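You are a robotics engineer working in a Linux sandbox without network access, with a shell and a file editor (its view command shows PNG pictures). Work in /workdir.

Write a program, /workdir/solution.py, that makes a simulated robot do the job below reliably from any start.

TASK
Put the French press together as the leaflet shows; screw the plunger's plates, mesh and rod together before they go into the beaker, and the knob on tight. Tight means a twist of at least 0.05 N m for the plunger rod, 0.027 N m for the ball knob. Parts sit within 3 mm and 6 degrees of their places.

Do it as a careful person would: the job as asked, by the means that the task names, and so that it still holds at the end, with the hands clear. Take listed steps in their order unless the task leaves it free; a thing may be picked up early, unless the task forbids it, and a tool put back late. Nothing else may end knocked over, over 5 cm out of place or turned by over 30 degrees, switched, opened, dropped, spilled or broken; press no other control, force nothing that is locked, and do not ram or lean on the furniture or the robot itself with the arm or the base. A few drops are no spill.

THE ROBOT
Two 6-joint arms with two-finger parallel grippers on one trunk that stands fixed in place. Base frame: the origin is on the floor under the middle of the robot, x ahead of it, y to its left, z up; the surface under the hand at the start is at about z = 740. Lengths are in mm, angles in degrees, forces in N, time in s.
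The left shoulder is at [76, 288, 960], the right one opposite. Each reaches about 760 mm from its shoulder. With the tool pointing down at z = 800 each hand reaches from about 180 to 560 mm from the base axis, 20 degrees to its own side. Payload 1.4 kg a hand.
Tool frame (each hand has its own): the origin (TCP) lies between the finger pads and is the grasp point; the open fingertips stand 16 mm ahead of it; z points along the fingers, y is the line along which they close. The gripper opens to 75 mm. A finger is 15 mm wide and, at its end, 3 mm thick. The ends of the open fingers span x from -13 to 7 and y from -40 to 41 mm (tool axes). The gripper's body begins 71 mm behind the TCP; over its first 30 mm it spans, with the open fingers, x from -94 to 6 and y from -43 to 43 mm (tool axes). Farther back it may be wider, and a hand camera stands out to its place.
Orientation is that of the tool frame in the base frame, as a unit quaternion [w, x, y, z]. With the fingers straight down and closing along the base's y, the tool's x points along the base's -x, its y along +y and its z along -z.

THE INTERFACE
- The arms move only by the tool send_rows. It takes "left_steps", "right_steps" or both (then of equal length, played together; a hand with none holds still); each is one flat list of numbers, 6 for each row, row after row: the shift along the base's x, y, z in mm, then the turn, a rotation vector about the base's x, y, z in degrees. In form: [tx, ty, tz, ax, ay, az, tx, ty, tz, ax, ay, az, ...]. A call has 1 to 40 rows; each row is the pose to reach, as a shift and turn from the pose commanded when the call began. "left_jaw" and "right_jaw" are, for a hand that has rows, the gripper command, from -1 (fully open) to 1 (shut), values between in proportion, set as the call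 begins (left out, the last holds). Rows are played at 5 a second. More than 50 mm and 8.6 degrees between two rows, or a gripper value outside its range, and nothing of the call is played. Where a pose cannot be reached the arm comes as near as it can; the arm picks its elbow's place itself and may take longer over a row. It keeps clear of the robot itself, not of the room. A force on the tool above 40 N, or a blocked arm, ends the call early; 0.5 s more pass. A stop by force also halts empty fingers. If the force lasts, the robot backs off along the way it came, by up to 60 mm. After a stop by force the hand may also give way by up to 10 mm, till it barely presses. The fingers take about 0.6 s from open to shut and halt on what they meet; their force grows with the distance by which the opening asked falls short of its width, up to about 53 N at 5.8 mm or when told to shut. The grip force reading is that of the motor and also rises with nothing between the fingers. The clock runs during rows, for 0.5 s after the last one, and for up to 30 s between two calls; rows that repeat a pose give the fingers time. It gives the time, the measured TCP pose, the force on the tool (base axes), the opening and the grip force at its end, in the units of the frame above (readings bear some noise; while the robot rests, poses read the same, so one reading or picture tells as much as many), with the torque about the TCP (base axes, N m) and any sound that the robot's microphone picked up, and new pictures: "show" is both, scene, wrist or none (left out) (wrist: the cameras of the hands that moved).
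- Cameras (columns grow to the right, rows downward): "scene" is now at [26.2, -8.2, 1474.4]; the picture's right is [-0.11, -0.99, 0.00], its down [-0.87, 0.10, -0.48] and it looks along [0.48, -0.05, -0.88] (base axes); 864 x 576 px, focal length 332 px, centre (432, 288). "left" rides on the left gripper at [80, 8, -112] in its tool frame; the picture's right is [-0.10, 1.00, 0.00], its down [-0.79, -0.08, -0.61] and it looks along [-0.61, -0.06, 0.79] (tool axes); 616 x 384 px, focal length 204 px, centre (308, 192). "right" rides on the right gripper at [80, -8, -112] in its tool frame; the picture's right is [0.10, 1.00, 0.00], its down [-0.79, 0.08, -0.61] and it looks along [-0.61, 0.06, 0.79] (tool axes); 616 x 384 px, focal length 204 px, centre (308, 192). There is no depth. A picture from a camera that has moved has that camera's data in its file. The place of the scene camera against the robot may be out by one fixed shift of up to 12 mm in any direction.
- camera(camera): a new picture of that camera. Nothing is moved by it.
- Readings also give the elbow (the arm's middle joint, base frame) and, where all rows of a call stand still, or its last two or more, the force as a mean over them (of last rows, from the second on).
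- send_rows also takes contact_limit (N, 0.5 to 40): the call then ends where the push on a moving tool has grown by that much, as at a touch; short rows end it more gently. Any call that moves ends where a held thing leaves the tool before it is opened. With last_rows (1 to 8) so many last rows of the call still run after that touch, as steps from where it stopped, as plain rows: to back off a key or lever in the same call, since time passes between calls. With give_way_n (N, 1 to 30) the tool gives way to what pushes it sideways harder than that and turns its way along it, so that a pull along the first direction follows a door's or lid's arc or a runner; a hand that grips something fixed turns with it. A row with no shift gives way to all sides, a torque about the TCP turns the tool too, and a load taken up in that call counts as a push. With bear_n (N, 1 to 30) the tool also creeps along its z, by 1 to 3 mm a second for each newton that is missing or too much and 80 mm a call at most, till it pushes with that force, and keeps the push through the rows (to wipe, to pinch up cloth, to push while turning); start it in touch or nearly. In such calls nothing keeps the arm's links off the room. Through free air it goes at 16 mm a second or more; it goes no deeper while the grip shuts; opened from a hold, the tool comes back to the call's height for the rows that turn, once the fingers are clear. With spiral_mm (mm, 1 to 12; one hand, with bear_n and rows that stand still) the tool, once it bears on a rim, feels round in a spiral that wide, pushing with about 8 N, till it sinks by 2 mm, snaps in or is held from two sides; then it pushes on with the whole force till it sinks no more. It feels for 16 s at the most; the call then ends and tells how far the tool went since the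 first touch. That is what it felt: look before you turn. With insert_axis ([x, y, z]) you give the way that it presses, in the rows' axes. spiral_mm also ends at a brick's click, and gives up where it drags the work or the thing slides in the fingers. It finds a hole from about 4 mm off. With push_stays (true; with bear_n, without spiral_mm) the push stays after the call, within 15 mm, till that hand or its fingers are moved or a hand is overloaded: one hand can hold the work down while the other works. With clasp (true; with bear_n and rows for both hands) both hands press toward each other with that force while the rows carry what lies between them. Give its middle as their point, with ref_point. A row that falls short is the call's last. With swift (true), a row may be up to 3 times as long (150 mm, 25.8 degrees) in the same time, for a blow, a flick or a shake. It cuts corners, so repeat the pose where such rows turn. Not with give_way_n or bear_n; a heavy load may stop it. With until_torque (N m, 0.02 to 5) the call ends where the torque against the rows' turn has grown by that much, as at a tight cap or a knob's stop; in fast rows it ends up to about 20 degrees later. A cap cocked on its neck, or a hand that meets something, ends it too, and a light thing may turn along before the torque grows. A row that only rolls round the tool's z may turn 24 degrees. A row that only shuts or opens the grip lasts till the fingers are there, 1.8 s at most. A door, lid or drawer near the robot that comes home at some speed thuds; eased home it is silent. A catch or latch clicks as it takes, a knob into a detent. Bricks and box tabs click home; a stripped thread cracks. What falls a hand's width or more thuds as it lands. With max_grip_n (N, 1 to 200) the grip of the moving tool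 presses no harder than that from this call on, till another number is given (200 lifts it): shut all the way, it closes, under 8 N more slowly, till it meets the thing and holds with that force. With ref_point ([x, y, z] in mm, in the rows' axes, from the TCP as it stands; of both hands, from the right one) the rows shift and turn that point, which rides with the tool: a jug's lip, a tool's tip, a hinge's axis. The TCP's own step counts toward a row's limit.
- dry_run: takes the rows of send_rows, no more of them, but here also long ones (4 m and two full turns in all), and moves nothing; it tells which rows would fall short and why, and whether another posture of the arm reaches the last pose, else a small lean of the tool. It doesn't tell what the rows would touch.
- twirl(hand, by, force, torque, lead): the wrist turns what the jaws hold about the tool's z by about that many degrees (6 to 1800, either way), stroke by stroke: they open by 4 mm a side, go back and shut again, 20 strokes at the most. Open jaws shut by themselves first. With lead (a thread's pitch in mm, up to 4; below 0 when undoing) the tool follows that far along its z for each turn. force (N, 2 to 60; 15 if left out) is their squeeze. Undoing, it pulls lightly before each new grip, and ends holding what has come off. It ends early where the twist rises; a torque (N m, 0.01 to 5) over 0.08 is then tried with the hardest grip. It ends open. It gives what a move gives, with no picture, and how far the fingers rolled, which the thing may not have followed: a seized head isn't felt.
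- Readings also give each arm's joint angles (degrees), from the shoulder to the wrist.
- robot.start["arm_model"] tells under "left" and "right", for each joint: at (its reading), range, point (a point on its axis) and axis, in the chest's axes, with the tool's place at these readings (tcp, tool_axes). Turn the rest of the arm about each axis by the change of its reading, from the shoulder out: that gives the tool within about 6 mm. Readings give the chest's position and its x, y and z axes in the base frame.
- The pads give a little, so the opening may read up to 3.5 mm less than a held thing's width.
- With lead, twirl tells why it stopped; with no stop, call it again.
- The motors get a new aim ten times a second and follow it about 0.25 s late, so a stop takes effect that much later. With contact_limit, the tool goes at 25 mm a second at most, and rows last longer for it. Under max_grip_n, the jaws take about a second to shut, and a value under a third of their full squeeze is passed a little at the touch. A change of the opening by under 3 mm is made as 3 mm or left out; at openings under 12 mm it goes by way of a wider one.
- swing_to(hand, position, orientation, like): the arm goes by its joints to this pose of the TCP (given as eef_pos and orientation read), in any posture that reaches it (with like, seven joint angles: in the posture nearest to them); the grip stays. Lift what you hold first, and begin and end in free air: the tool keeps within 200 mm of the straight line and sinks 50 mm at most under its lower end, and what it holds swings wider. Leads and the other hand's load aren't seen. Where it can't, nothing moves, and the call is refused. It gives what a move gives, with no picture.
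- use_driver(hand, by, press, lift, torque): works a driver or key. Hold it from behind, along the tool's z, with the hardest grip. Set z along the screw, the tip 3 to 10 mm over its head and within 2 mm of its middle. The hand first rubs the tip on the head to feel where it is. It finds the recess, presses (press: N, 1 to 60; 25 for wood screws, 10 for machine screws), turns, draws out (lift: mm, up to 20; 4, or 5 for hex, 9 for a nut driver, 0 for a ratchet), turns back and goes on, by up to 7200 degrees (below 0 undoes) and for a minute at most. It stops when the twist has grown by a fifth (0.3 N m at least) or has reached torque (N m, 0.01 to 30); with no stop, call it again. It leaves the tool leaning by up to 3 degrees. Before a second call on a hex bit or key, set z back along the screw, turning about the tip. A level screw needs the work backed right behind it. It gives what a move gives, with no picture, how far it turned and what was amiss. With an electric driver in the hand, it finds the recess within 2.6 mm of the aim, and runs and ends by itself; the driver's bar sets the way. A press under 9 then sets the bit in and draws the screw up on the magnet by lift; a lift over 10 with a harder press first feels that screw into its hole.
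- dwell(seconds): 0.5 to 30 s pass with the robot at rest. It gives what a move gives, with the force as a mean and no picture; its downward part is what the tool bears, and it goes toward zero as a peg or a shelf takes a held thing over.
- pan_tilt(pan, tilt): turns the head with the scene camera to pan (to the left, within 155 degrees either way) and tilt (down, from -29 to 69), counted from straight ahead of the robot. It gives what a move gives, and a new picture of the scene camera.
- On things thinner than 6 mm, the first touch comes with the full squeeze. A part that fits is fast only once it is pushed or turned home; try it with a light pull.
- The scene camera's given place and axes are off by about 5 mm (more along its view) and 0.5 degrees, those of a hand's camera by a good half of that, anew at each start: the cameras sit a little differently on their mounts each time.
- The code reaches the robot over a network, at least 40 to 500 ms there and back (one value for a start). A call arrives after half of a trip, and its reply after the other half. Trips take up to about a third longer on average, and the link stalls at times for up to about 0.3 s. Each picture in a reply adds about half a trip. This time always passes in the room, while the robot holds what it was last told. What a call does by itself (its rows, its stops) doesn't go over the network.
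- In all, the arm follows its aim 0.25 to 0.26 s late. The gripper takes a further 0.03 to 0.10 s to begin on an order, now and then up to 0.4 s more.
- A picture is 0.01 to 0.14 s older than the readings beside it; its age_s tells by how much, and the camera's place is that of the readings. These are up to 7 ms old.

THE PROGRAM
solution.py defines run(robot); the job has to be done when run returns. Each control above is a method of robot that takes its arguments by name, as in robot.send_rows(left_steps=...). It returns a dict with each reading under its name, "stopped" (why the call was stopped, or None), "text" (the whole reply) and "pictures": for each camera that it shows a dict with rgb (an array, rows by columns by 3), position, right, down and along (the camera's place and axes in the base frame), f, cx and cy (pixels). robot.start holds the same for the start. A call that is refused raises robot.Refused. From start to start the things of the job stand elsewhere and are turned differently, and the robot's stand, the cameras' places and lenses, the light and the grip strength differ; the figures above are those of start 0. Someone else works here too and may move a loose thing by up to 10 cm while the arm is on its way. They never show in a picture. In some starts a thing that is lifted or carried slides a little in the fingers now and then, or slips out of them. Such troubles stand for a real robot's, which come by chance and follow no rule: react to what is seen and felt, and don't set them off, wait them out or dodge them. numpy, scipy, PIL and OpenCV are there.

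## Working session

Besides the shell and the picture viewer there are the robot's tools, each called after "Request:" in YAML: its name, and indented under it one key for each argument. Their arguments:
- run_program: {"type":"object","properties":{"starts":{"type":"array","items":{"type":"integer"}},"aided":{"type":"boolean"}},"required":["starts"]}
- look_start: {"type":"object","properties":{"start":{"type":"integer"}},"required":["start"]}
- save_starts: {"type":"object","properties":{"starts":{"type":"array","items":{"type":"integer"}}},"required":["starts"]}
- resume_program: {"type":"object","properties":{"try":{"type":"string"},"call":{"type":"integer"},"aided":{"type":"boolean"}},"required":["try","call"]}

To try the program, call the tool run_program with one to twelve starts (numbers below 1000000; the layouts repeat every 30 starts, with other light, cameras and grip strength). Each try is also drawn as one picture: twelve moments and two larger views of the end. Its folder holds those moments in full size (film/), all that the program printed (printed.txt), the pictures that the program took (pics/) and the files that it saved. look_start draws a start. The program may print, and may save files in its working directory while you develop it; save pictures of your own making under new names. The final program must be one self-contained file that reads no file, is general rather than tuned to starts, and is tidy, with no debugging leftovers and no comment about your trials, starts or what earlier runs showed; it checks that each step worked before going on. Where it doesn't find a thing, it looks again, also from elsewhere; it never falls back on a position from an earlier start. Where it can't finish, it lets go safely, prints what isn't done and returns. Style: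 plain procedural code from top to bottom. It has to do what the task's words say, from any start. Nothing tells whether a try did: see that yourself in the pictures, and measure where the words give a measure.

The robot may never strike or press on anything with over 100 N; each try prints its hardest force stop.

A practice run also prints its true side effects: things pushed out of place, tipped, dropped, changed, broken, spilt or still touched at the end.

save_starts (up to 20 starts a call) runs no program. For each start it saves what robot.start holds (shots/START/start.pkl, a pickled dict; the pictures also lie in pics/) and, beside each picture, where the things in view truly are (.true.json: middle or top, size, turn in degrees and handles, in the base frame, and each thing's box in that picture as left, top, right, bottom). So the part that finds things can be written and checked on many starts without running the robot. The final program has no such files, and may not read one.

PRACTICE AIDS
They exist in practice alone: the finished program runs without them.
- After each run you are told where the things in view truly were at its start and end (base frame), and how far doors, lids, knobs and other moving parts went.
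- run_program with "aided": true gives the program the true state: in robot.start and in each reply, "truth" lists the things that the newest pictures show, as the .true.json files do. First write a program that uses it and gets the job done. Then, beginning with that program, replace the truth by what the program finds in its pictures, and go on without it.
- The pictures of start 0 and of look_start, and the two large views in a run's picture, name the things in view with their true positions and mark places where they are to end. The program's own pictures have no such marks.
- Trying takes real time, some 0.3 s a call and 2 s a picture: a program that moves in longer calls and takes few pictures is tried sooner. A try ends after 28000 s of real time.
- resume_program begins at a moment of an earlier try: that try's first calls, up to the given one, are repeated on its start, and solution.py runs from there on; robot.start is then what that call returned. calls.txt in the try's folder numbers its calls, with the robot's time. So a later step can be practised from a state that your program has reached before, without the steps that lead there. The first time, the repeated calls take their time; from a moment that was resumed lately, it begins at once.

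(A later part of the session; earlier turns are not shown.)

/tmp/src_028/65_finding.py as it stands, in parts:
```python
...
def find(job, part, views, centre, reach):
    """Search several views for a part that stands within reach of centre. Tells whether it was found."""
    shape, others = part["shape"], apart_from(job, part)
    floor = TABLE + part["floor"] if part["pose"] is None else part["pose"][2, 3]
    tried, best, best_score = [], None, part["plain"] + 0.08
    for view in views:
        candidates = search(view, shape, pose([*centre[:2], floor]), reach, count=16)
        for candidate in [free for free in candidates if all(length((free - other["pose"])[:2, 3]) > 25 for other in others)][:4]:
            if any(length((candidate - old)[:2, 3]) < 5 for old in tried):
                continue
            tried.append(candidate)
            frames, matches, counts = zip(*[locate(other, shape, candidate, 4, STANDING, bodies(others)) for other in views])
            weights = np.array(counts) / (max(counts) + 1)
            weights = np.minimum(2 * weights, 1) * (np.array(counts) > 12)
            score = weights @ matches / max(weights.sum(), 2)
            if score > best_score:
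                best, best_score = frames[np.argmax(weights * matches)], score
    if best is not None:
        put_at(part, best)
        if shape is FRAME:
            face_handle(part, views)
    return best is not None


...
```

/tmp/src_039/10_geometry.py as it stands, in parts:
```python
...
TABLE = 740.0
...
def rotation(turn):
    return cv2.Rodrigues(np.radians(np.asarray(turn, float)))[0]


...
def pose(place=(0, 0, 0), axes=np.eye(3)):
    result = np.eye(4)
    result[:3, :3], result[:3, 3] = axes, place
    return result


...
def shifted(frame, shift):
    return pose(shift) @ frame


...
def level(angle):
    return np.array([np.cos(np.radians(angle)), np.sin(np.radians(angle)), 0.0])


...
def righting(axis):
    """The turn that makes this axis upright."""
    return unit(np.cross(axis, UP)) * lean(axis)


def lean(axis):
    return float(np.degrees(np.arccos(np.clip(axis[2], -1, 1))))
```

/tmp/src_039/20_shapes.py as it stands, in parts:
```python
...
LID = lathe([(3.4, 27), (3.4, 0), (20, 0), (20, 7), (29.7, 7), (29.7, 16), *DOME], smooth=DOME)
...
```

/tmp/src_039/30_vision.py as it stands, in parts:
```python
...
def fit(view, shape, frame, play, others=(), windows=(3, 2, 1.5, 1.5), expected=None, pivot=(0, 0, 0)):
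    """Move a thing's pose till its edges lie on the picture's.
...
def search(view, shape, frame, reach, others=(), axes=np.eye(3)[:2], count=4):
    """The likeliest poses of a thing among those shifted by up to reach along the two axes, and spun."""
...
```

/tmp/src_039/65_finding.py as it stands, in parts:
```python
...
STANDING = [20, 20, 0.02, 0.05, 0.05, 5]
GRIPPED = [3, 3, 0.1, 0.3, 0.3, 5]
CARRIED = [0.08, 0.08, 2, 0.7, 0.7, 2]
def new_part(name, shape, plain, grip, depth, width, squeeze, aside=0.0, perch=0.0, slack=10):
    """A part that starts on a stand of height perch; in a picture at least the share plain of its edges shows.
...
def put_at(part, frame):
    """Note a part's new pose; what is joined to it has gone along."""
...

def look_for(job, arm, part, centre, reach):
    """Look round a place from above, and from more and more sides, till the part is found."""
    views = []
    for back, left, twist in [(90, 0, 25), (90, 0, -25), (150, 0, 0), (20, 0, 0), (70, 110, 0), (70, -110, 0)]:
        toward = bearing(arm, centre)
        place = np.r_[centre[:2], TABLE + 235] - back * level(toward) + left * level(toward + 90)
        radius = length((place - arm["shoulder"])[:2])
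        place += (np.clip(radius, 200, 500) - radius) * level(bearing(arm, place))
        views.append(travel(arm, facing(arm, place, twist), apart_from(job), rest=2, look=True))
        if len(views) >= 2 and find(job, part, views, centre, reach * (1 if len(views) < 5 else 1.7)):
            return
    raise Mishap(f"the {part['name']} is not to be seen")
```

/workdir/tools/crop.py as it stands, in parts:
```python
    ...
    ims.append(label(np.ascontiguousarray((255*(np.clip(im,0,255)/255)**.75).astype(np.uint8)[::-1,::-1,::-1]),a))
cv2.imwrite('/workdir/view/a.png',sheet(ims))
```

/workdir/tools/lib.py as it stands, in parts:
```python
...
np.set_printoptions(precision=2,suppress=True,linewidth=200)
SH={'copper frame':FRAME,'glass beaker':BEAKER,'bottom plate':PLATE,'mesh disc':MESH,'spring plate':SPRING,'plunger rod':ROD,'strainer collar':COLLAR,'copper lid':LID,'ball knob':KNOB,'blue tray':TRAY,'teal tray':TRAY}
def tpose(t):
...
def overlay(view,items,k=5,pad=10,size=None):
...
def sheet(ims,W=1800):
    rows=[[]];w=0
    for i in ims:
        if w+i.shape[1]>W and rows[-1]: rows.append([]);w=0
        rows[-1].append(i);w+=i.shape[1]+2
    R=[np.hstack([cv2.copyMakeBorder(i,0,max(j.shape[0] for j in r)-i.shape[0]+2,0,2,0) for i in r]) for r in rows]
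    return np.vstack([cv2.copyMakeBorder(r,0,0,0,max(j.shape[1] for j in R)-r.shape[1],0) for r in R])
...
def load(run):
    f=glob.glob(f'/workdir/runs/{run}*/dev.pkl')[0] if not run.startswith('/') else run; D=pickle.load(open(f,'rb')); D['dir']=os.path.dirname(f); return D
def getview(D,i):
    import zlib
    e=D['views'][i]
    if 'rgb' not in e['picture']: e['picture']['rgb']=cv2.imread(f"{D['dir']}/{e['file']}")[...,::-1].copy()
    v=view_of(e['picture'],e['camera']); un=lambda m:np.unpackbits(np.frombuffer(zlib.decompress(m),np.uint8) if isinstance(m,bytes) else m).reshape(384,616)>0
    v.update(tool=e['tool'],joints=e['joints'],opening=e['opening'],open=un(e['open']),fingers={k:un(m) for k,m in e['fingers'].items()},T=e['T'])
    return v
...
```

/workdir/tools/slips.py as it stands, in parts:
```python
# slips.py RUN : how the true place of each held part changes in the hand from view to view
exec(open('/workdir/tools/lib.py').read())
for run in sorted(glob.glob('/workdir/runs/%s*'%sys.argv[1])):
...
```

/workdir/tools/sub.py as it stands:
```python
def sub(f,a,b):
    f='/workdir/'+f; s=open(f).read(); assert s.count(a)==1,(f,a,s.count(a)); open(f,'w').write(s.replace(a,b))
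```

```bash
cd /workdir; cat > /tmp/p.py <<'E'
exec(open('tools/sub.py').read())
sub('src/65_finding.py','''def look_for(job''','''def find_askew(part, views, centre, reach):
    """Search several views for a part that has fallen onto something, where it may lean. Tells whether it was found."""
    shape, best, best_score = part["shape"], None, part["plain"] + 0.1
    leans = [np.eye(3)] + [rotation(16 * level(angle)) for angle in range(0, 360, 60)]
    for view in views[:4]:
        starts = [start for axes in leans for start in search(view, shape, pose([*centre[:2], TABLE + 14], axes), reach, count=2)]
        seen = max((fit(view, shape, start, LEANING) for start in starts), key=lambda result: result[1] * (result[2] > 30))[0]
        sight = (seen - view["camera"])[:3, 3]
        for height in range(2, 34, 3):
            frame = shifted(seen, sight / sight[2] * (TABLE + height - seen[2, 3]))
            fits = [fit(other, shape, frame, LEANING) for other in views]
            score = np.mean([match for _, match, _ in fits])
            if score > best_score:
                best, best_score = pose(frame[:3, 3], rotation(np.median([-righting(found[:3, 2]) for found, _, _ in fits], axis=0))), score
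    if best is not None:
        put_at(part, best)
    return best is not None


def look_for(job''')
sub('src/65_finding.py','''GRIPPED = [''','''LEANING = [2, 2, 0.02, 5, 5, 5]
GRIPPED = [''')
E
python3 /tmp/p.py; cat > /tmp/t5.py <<'E'
exec(open('/workdir/tools/lib.py').read())
import time
src=open('/workdir/src/65_finding.py').read()
exec(src[src.index('def find_askew'):src.index('def look_for')].replace("            if score > best_score:","            if height in (2,8,14,17,20,23,26,32): print(height,frame[:3,3],round(score,2),np.array([m for _,m,_ in fits]))\n            if score > best_score:"))
D=load('039_start166'); V=[getview(D,i) for i in range(121,127)]
p=new_part('lid',LID,.44,12,10,59,25); t=time.time()
print(find_askew(p,V,np.array([449,-115,740.]),115),time.time()-t,p['pose'],lean(p['pose'][:3,2])); print(V[-1]['T']['copper lid'])
cv2.imwrite('view/a.png',sheet([overlay(v,[(LID,fit(v,LID,p['pose'],STANDING)[0])],size=280) for v in V]))
E
python3 /tmp/t5.py
```

```text
2 [ 487.7  -137.44  742.  ] 0.39 [0.53 0.31 0.31 0.54 0.16 0.45]
8 [ 484.77 -138.93  748.  ] 0.4 [0.56 0.27 0.32 0.44 0.3  0.51]
14 [ 481.83 -140.43  754.  ] 0.52 [0.56 0.55 0.51 0.55 0.4  0.55]
17 [ 480.36 -141.18  757.  ] 0.54 [0.5  0.62 0.51 0.6  0.4  0.59]
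20 [ 478.9  -141.92  760.  ] 0.57 [0.6  0.63 0.53 0.6  0.44 0.61]
23 [ 477.43 -142.67  763.  ] 0.62 [0.67 0.73 0.6  0.64 0.42 0.68]
26 [ 475.96 -143.42  766.  ] 0.76 [0.76 0.77 0.79 0.76 0.74 0.74]
32 [ 473.02 -144.91  772.  ] 0.65 [0.71 0.79 0.61 0.74 0.61 0.46]
2 [ 490.34 -144.27  742.  ] 0.35 [0.19 0.48 0.39 0.3  0.47 0.26]
8 [ 486.79 -144.55  748.  ] 0.43 [0.5  0.51 0.37 0.51 0.47 0.2 ]
14 [ 483.23 -144.82  754.  ] 0.48 [0.53 0.58 0.47 0.57 0.46 0.26]
17 [ 481.46 -144.96  757.  ] 0.5 [0.58 0.63 0.51 0.55 0.47 0.27]
20 [ 479.68 -145.1   760.  ] 0.59 [0.58 0.67 0.6  0.54 0.61 0.57]
23 [ 477.9  -145.24  763.  ] 0.67 [0.64 0.76 0.72 0.64 0.7  0.59]
26 [ 476.12 -145.38  766.  ] 0.71 [0.66 0.75 0.75 0.69 0.77 0.66]
32 [ 472.57 -145.65  772.  ] 0.75 [0.76 0.76 0.71 0.73 0.77 0.74]
2 [ 492.24 -132.73  742.  ] 0.26 [0.18 0.31 0.49 0.13 0.13 0.33]
8 [ 487.9  -134.26  748.  ] 0.43 [0.51 0.41 0.49 0.49 0.19 0.5 ]
14 [ 483.55 -135.8   754.  ] 0.48 [0.57 0.47 0.58 0.49 0.28 0.5 ]
17 [ 481.38 -136.57  757.  ] 0.5 [0.55 0.54 0.58 0.49 0.32 0.55]
20 [ 479.21 -137.33  760.  ] 0.58 [0.63 0.58 0.7  0.58 0.41 0.6 ]
23 [ 477.04 -138.1   763.  ] 0.63 [0.64 0.59 0.75 0.62 0.5  0.69]
26 [ 474.87 -138.87  766.  ] 0.71 [0.67 0.64 0.78 0.71 0.61 0.83]
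32 [ 470.53 -140.41  772.  ] 0.73 [0.75 0.73 0.74 0.73 0.75 0.69]
2 [ 488.68 -138.37  742.  ] 0.37 [0.55 0.28 0.23 0.54 0.17 0.46]
8 [ 486.17 -138.93  748.  ] 0.41 [0.52 0.43 0.35 0.51 0.19 0.49]
14 [ 483.65 -139.5   754.  ] 0.51 [0.59 0.42 0.55 0.63 0.4  0.49]
17 [ 482.4  -139.78  757.  ] 0.55 [0.56 0.49 0.62 0.64 0.45 0.53]
20 [ 481.14 -140.06  760.  ] 0.53 [0.51 0.53 0.52 0.62 0.44 0.53]
23 [ 479.88 -140.34  763.  ] 0.53 [0.58 0.49 0.54 0.56 0.41 0.58]
26 [ 478.63 -140.62  766.  ] 0.55 [0.66 0.48 0.52 0.62 0.37 0.63]
32 [ 476.11 -141.18  772.  ] 0.6 [0.73 0.61 0.6  0.63 0.48 0.57]
True 8.600992441177368 [[   1.     -0.     -0.07  474.49]
 [  -0.      0.99   -0.12 -144.17]
 [   0.07    0.12    0.99  769.  ]
 [   0.      0.      0.      1.  ]] 8.052841593095254
{'name': 'copper lid', 'centre': [476.0, -144.0, 782.0], 'size': [60.0, 57.0, 27.0], 'yaw': -114.0, 'tilt': 7, 'foot_top_z': [764.0, 800.0]}
```

View /workdir/view/a.png

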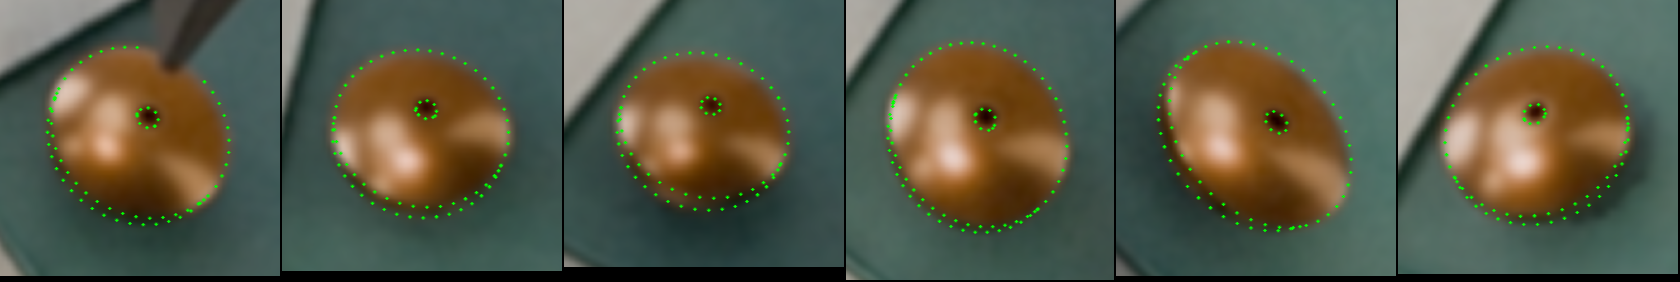

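```bash
cd /workdir && wc -l src/*.py && diff -r src /tmp/src_039
```

```text
   80 src/10_geometry.py
  125 src/20_shapes.py
  140 src/30_vision.py
  104 src/40_arm.py
  201 src/50_motion.py
  113 src/60_survey.py
  216 src/65_finding.py
  310 src/70_skills.py
  180 src/80_job.py
   65 src/90_run.py
 1534 total
diff -r src/65_finding.py /tmp/src_039/65_finding.py
7d6
< LEANING = [2, 2, 0.02, 5, 5, 5]
183,201d181
<     return best is not None
< 
< 
< def find_askew(part, views, centre, reach):
<     """Search several views for a part that has fallen onto something, where it may lean. Tells whether it was found."""
<     shape, best, best_score = part["shape"], None, part["plain"] + 0.1
<     leans = [np.eye(3)] + [rotation(16 * level(angle)) for angle in range(0, 360, 60)]
<     for view in views[:4]:
<         starts = [start for axes in leans for start in search(view, shape, pose([*centre[:2], TABLE + 14], axes), reach, count=2)]
<         seen = max((fit(view, shape, start, LEANING) for start in starts), key=lambda result: result[1] * (result[2] > 30))[0]
<         sight = (seen - view["camera"])[:3, 3]
<         for height in range(2, 34, 3):
<             frame = shifted(seen, sight / sight[2] * (TABLE + height - seen[2, 3]))
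<             fits = [fit(other, shape, frame, LEANING) for other in views]
<             score = np.mean([match for _, match, _ in fits])
<             if score > best_score:
<                 best, best_score = pose(frame[:3, 3], rotation(np.median([-righting(found[:3, 2]) for found, _, _ in fits], axis=0))), score
<     if best is not None:
<         put_at(part, best)
```

```bash
cd /workdir && cat src/10_geometry.py src/20_shapes.py src/30_vision.py
```

```text
import cv2
import numpy as np
from scipy.ndimage import maximum_filter1d
from scipy.optimize import least_squares
from scipy.spatial.transform import Rotation

UP = np.array([0.0, 0.0, 1.0])
TABLE = 740.0


class Mishap(Exception):
    """Something went wrong in a step."""


# ---------------------------------------------------------------- poses (4 x 4, mm and degrees)

def rotation(turn):
    return cv2.Rodrigues(np.radians(np.asarray(turn, float)))[0]


def turn_of(matrix):
    return Rotation.from_matrix(matrix[:3, :3]).as_rotvec(degrees=True)


def pose(place=(0, 0, 0), axes=np.eye(3)):
    result = np.eye(4)
    result[:3, :3], result[:3, 3] = axes, place
    return result


def inverse(frame):
    return pose(-frame[:3, :3].T @ frame[:3, 3], frame[:3, :3].T)


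def carry(frame, points):
    return np.asarray(points, float) @ frame[:3, :3].T + frame[:3, 3]


def shifted(frame, shift):
    return pose(shift) @ frame


def turned(frame, turn, about):
    axes = rotation(turn)
    return pose(about - axes @ about, axes) @ frame


def unit(vectors):
    return vectors / (np.linalg.norm(vectors, axis=-1, keepdims=True) + 1e-12)


def length(vector):
    return float(np.linalg.norm(vector))


def heading(vector):
    return float(np.degrees(np.arctan2(vector[1], vector[0])))


def level(angle):
    return np.array([np.cos(np.radians(angle)), np.sin(np.radians(angle)), 0.0])


def wrapped(angle, period=360):
    return (angle + period / 2) % period - period / 2


def tool_axes(yaw, pitch=0.0):
    """Fingers down, then swung forward by pitch toward the heading yaw."""
    return rotation(UP * yaw) @ rotation([0, -pitch, 0]) @ np.diag([-1.0, 1.0, -1.0])


def righting(axis):
    """The turn that makes this axis upright."""
    return unit(np.cross(axis, UP)) * lean(axis)


def lean(axis):
    return float(np.degrees(np.arccos(np.clip(axis[2], -1, 1))))


# ---------------------------------------------------------------- the shapes of the things

def lathe(*sections, smooth=(), faint=(), holes=(0, 0, 0, 0), clear=False):
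    """A round thing from its half sections: (radius, height) corners, anticlockwise.

    Smooth corners show only in its outline, faint ones not at all; a clear thing hides nothing.
    holes: their number, their ring's radius, their own radius and their height."""
    solid = np.zeros((700, 200), np.uint8)
    sections = [np.array(section, float) for section in sections]
    for section in sections:
        cv2.fillPoly(solid, [np.round(section * 4).astype(np.int32)], 1)
    solid = cv2.erode(solid, np.ones((3, 3), np.uint8)) * (not clear)
    corners = np.vstack(sections)
    return dict(sections=sections, solid=solid, smooth=smooth, faint=faint, holes=holes,
                radius=corners[:, 0].max(), height=corners[:, 1].max())


def arc(radius, middle, first, last):
    return [(round(radius * np.cos(a), 3), middle + radius * np.sin(a)) for a in np.radians(np.linspace(first, last, 9))]


DOME = [(25, 20.6), (20, 23), (15, 25), (10, 26.3)]
BALL = arc(13.65, 12.3, -58, 90)
FRAME = lathe([(0, 0), (37, 0), (34, 10), (34, 28), (33, 28), (30.8, 26.3), (30.8, 10), (0, 10)],
              [(30.8, 79.5), (34, 79.5), (34, 98), (33, 98), (30.8, 96.3)], smooth=[(33, 28), (33, 98)])
FRAME_WITH_BEAKER = dict(FRAME, sections=[*FRAME["sections"], np.array([(27, 98), (30, 98), (30, 135), (27, 135)], float)],
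                         faint=[(27, 98), (30, 98), (27, 135)])
BEAKER = lathe([(0, 0), (30, 0), (30, 125), (0, 125)], [(0, 3), (27, 3)], clear=True)
PLATE = lathe([(0, 0), (25, 0), (25, 10), (3, 10), (3, 28), (1.8, 30), (0, 30)],
              smooth=[(3, 10), (3, 28), (1.8, 30)], faint=[(25, 0)], holes=(6, 15.5, 4.05, 10))
MESH = lathe([(3.8, 2), (6, 0), (23, 0), (25.6, 1.2), (23, 2.2)], faint=[(6, 0), (23, 0), (23, 2.2)])
SPRING = lathe([(3.5, 6), (6, 0), (26, 0), (21.5, 6)], faint=[(6, 0), (26, 0), (21.5, 6)], holes=(10, 14.4, 2.4, 6))
SHAFT = [(0, 0), (7, 0), (7, 27.5), (3, 32), (3, 115), (3, 146), (3, 153), (1.6, 155), (0, 155)]
ROD = lathe(SHAFT, smooth=[(3, 115), (3, 153), (1.6, 155)], faint=[(3, 32)])
ROD_IN_SOCKET = lathe(SHAFT, [(8.2, 0), (12.6, 0), (12.6, 11), (8.2, 11)], smooth=ROD["smooth"], faint=[(3, 32), (7, 0), (8.2, 0), (12.6, 0)])
PLUNGER = dict(ROD, holes=(10, 14.4, 2.4, 0))  # the rod with the spring plate's holes at its foot
COLLAR = lathe([(21, 0), (26, 0), (26, 16.5), (29.75, 16.5), (29.75, 25), (22.5, 25), (21, 23.6)], smooth=[(22.5, 25)])
LID = lathe([(3.4, 27), (3.4, 0), (20, 0), (20, 7), (29.7, 7), (29.7, 16), *DOME], smooth=DOME)
KNOB = lathe([(0, 1), *BALL], smooth=BALL)
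TRAY = dict(height=14.0)
HANDLE = np.array([[38, 0, 90], [60, 0, 90], [73, 0, 79], [73, 0, 33], [60, 0, 22], [38, 0, 22]], float)  # its middle line

# The left hand's open fingers in its tool frame; the right hand is its mirror image.
FINGER_EDGES = np.array([[[-9.3, -37.5, 9.4], [-37.4, -37.5, -30.3]], [[-6.3, 37.5, 16.4], [-36.2, 37.5, -30.7]],
                         [[5.0, -42.2, 10.2], [5.0, -44.8, -3.8]], [[5.0, -45.9, -10.3], [5.0, -55.8, -33.9]],
                         [[5.0, 41.1, 13.1], [5.0, 44.3, -4.1]], [[5.0, 45.8, -11.4], [5.0, 58.6, -42.0]]])
FINGER_CORNERS = np.array([[5, 0, 18], [5, 4, 18], [-6, 0, 17], [-50, 0, -50], [5, 23, -45], [5, 26, -66], [5, 0, -66]], float)
FINGERTIP = np.array([0.0, 0.0, 16.3])
PALM_CORNERS = np.array([[5, 62, -58], [5, -64, -58], [-8, 62, -110], [-8, -62, -110]], float)


def tray_edges(eye):
    """Points and directions on the outline of a tray, whose rim is rounded, as seen from eye."""
    along, rounding = np.arange(-86.0, 87, 4)[:, None], 4.7
    points, directions = [], []
    for side in (0, 90, 180, 270):
        outward, beyond = level(side), eye @ level(side) - 100
        middle = (100 - rounding) * outward + UP * (rounding if beyond > 0 else TRAY["height"] - rounding)
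        points.append(middle + rounding * unit(eye[2] * outward - beyond * UP) + along * level(side + 90))
        directions.append(np.tile(level(side + 90), (len(along), 1)))
    return np.vstack(points), np.vstack(directions)


def circle(radius, spacing):
    """Points on a level circle, and its directions there."""
    angles = np.linspace(0, 2 * np.pi, max(8, int(2 * np.pi * radius / spacing)), endpoint=False)
    spokes = np.c_[np.cos(angles), np.sin(angles), 0 * angles]
    return radius * spokes, np.cross(UP, spokes)


def round_edges(shape, eye, spacing):
    """Points and directions on the creases and the outline of a round thing, as seen from eye."""
    edges = []
    eye_radius, eye_angle = length(eye[:2]), np.arctan2(eye[1], eye[0])
    for section in shape["sections"]:
        sides = np.roll(section, -1, 0) - section
        for k, (radius, height) in enumerate(section):
            if (radius, height) in shape["faint"]:
                continue
            grazing = [(sides[j, 1] * radius + sides[j, 0] * (eye[2] - height), sides[j, 1]) for j in (k - 1, k)]
            if radius > 0:
                points, directions = circle(radius, spacing)
                before, after = (b * points @ eye / radius > a for a, b in grazing)
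                shown = (before != after) | ((radius, height) not in shape["smooth"])
                edges.append((points[shown] + UP * height, directions[shown]))
            (a, b), following = grazing[1], tuple(section[(k + 1) % len(section)])
            if abs(a) < abs(b) * eye_radius and radius + following[0] > 0 and following not in shape["faint"]:
                count = max(1, round(length(sides[k]) / spacing))
                line = section[k] + (np.arange(count)[:, None] + 0.5) / count * sides[k]
                for angle in eye_angle + np.arccos(a / b / eye_radius) * np.array([1, -1]):
                    spread = np.array([[np.cos(angle), np.sin(angle), 0], UP])
                    edges.append((line @ spread, np.tile(unit(sides[k]) @ spread, (count, 1))))
    count, ring, radius, height = shape["holes"]
    for k in range(count):
        points, directions = circle(radius, spacing)
        edges.append((points + ring * level(360 * k / count) + UP * height, directions))
    return [np.vstack(column) for column in zip(*edges)]


def hides(shape, frame, points, eye):
    """Which points this round thing hides from eye."""
    back = inverse(frame)
    points, eye = carry(back, points), carry(back, eye)
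    rays = points[:, None] + unit(eye - points)[:, None] * np.arange(1.0, 200, 1.5)[:, None]
    radius, height = np.hypot(rays[..., 0], rays[..., 1]) * 4, rays[..., 2] * 4
    rows, columns = shape["solid"].shape
    cells = shape["solid"][np.clip(height + 0.5, 0, rows - 1).astype(int), np.clip(radius + 0.5, 0, columns - 1).astype(int)]
    return (cells * (height > 0)).any(1)


def edges_of(shape, frame, view, others=()):
    """The edges of a thing that nothing else of the job hides, in its own axes."""
    eye = view["camera"][:3, 3]
    own_eye = carry(inverse(frame), eye)
    if shape is TRAY:
        return tray_edges(own_eye)
    if "points" in shape:
        return shape["points"], shape["directions"]
    points, directions = round_edges(shape, own_eye, 2.5 * length(own_eye - UP * shape["height"] / 2) / view["f"])
    seen = np.ones(len(points), bool)
    for other, other_frame in [(shape, frame), *others]:
        seen &= ~hides(other, other_frame, carry(frame, points), eye)
    return points[seen], directions[seen]


# ---------------------------------------------------------------- fitting shapes to pictures

TINT = 1.5  # how much more a change of colour counts for an edge than one of brightness


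def camera_of(picture):
    return pose(picture["position"], np.array([picture["right"], picture["down"], picture["along"]], float).T)


def view_of(picture, camera):
    """A picture with its camera's pose and a map of the directions of its edges."""
    image = cv2.GaussianBlur(np.asarray(picture["rgb"], np.float32), (0, 0), 0.7)
    tinted = image + TINT * (image - image.mean(2, keepdims=True))
    smooth = cv2.GaussianBlur(tinted, (0, 0), 0.7)
    slope = (cv2.Sobel(smooth, -1, 1, 0) + 1j * cv2.Sobel(smooth, -1, 0, 1)) / 8
    power = (np.abs(slope) ** 2).sum(2)
    grain = float(np.percentile(power, 35)) + 0.1
    field = (slope ** 2).sum(2) / (power + 8 * grain + 1.5)
    return dict(image=image, tinted=tinted, field=field, grain=grain ** 0.5, camera=camera, f=picture["f"],
                centre=np.array([picture["cx"], picture["cy"]]) - 0.5, open=np.ones(image.shape[:2], bool))


def project(view, points):
    local = carry(inverse(view["camera"]), points)
    return local[..., :2] / np.maximum(local[..., 2:], 1.0) * view["f"] + view["centre"]


def pixel_values(layer, pixels):
    """The layer at these pixels, and zero outside it."""
    x, y = np.moveaxis(np.round(pixels).astype(int), -1, 0)
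    inside = (x > 2) & (y > 2) & (x < layer.shape[1] - 3) & (y < layer.shape[0] - 3)
    return layer[y * inside, x * inside] * inside


def colours_at(image, pixels):
    flat = np.asarray(pixels, np.float32).reshape(len(pixels), -1, 2)
    return cv2.remap(image, flat, None, cv2.INTER_CUBIC, borderMode=cv2.BORDER_REPLICATE).reshape(*pixels.shape[:-1], 3)


def in_sight(view, points, pixels):
    """Which points are in the picture and not behind the hand's own fingers."""
    seen = pixel_values(view["open"], pixels)
    if "fingers" in view:
        across = carry(inverse(view["tool"]), points)[..., 1]
        eye = carry(inverse(view["tool"]), view["camera"][:3, 3])[1]
        for side, mask in view["fingers"].items():
            behind = np.maximum(side * across, side * eye) > view["opening"] / 2 - 1
            seen &= ~(behind & pixel_values(mask, pixels))
    return seen


def edge_lines(view, frame, points, directions):
    """The pixels of a thing's edge points, the normals of the edges there, and which are in sight."""
    placed = carry(frame, points)
    pixels = project(view, placed)
    along = unit(project(view, carry(frame, points + 0.1 * directions)) - pixels)
    return placed, pixels, along[:, ::-1] * [-1, 1], in_sight(view, placed, pixels)


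def nearest_edges(view, pixels, normals, window):
    """How far along its normal the picture's edge lies from each pixel, and how plain it is."""
    steps = np.arange(-window - 1, window + 1.01, 0.5)
    along = normals[:, ::-1] * [-1, 1]
    grid = (pixels[:, None, None] + normals[:, None, None] * steps[:, None, None]
            + along[:, None, None] * np.array([-1.0, 0, 1])[:, None])
    profile = colours_at(view["tinted"], grid).mean(2)
    slope = np.linalg.norm(profile[:, 2:] - profile[:, :-2], axis=2)
    middle, steps = slope[:, 1:-1], steps[2:-2]
    peaks = (middle >= slope[:, :-2]) & (middle > slope[:, 2:])
    merit = peaks * np.sqrt(np.maximum(middle - view["grain"], 0)) * np.exp(-0.5 * (steps / (0.7 * window)) ** 2)
    rows, best = np.arange(len(pixels)), merit.argmax(1)
    before, top, after = slope[rows, best], slope[rows, best + 1], slope[rows, best + 2]
    offsets = steps[best] + np.clip(0.25 * (after - before) / (2 * top - before - after + 1e-6), -0.5, 0.5)
    return offsets, (merit[rows, best] > 0) * top ** 2 / (top ** 2 + (4 * view["grain"] + 1) ** 2)


def fit(view, shape, frame, play, others=(), windows=(3, 2, 1.5, 1.5), expected=None, pivot=(0, 0, 0)):
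    """Move a thing's pose till its edges lie on the picture's.

    play tells how far it may differ from the expected pose: three shifts, and three turns about its point pivot.
    Gives the pose, the share of edge points that match, and their number."""
    expected = frame if expected is None else expected
    stiffness = 1 / np.maximum(np.asarray(play, float), 1e-3) ** 2
    for window in windows:
        points, directions = edges_of(shape, frame, view, others)
        if len(points) < 10:
            return frame, 0.0, 0
        _, pixels, normals, seen = edge_lines(view, frame, points, directions)
        if seen.sum() < 10:
            return frame, 0.0, 0
        points, pixels, normals = points[seen], pixels[seen], normals[seen]
        offsets, plain = nearest_edges(view, pixels, normals, window)
        targets = pixels + normals * offsets[:, None]
        for spread in (window / 2, window / 3, window / 4):
            placed, about = carry(frame, points), carry(frame, pivot)
            pixels = project(view, placed)
            misses = np.sum((targets - pixels) * normals, 1)
            pull = np.stack([np.sum((project(view, placed + 0.01 * e) - pixels) * normals, 1) for e in np.eye(3)], 1) * 100
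            slopes = np.c_[pull, np.radians(np.cross(placed - about, pull))]
            weights = plain / (1 + (misses / spread) ** 2) ** 2
            astray = np.r_[about - carry(expected, pivot), turn_of(frame @ inverse(expected))]
            step = np.linalg.solve(slopes.T * weights @ slopes + np.diag(stiffness), slopes.T @ (weights * misses) - stiffness * astray)
            frame = shifted(turned(frame, step[3:], about), step[:3])
    return frame, float(np.mean(plain * (np.abs(misses) < 0.7))), len(points)


def search(view, shape, frame, reach, others=(), axes=np.eye(3)[:2], count=4):
    """The likeliest poses of a thing among those shifted by up to reach along the two axes, and spun."""
    pixel = length(carry(frame, UP * shape["height"] / 2) - view["camera"][:3, 3]) / view["f"]
    tiles = int(np.ceil(reach / 25))
    half = reach / tiles
    line = np.linspace(-half, half, 2 * int(half / pixel / 1.2 + 1) + 1)
    grid = np.stack(np.meshgrid(line, line), -1).reshape(-1, 2) @ axes
    holes = shape.get("holes", [0])[0]
    spins = np.arange(0, 360 / holes, 6) if holes else [0]
    found = []
    for i, j, spin in np.ndindex(tiles, tiles, len(spins)):
        tile = shifted(frame, (half * (2 * np.array([i, j]) + 1) - reach) @ axes) @ pose(axes=rotation(UP * spins[spin]))
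        points, directions = edges_of(shape, tile, view, others)
        stride = len(points) // (120 if tiles > 1 else 600) + 1
        placed, _, normals, _ = edge_lines(view, tile, points[::stride], directions[::stride])
        placed = placed + grid[:, None]
        pixels = project(view, placed)
        seen = in_sight(view, placed, pixels)
        match = (pixel_values(view["field"], pixels) * (normals[:, 0] - 1j * normals[:, 1]) ** 2).real
        scores = (match * seen).sum(1) / (0.5 * seen.sum(1) + 0.5 * seen.shape[1] + 1)
        for _ in range(count):
            best = scores.argmax()
            found.append((scores[best], shifted(tile, grid[best])))
            scores[np.linalg.norm(grid - grid[best], axis=1) < 2.5 * pixel] = -1
    return [candidate for _, candidate in sorted(found, key=lambda item: -item[0])[:count]]


def locate(view, shape, frame, reach, play, others=(), axes=np.eye(3)[:2]):
    """Search for a thing near a pose and fit it. Gives what fit gives."""
    fits = [fit(view, shape, candidate, play, others) for candidate in search(view, shape, frame, reach, others, axes)]
    most = max(result[2] for result in fits) + 1
    return max(fits, key=lambda result: result[1] * (1 + result[2] / most))
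```

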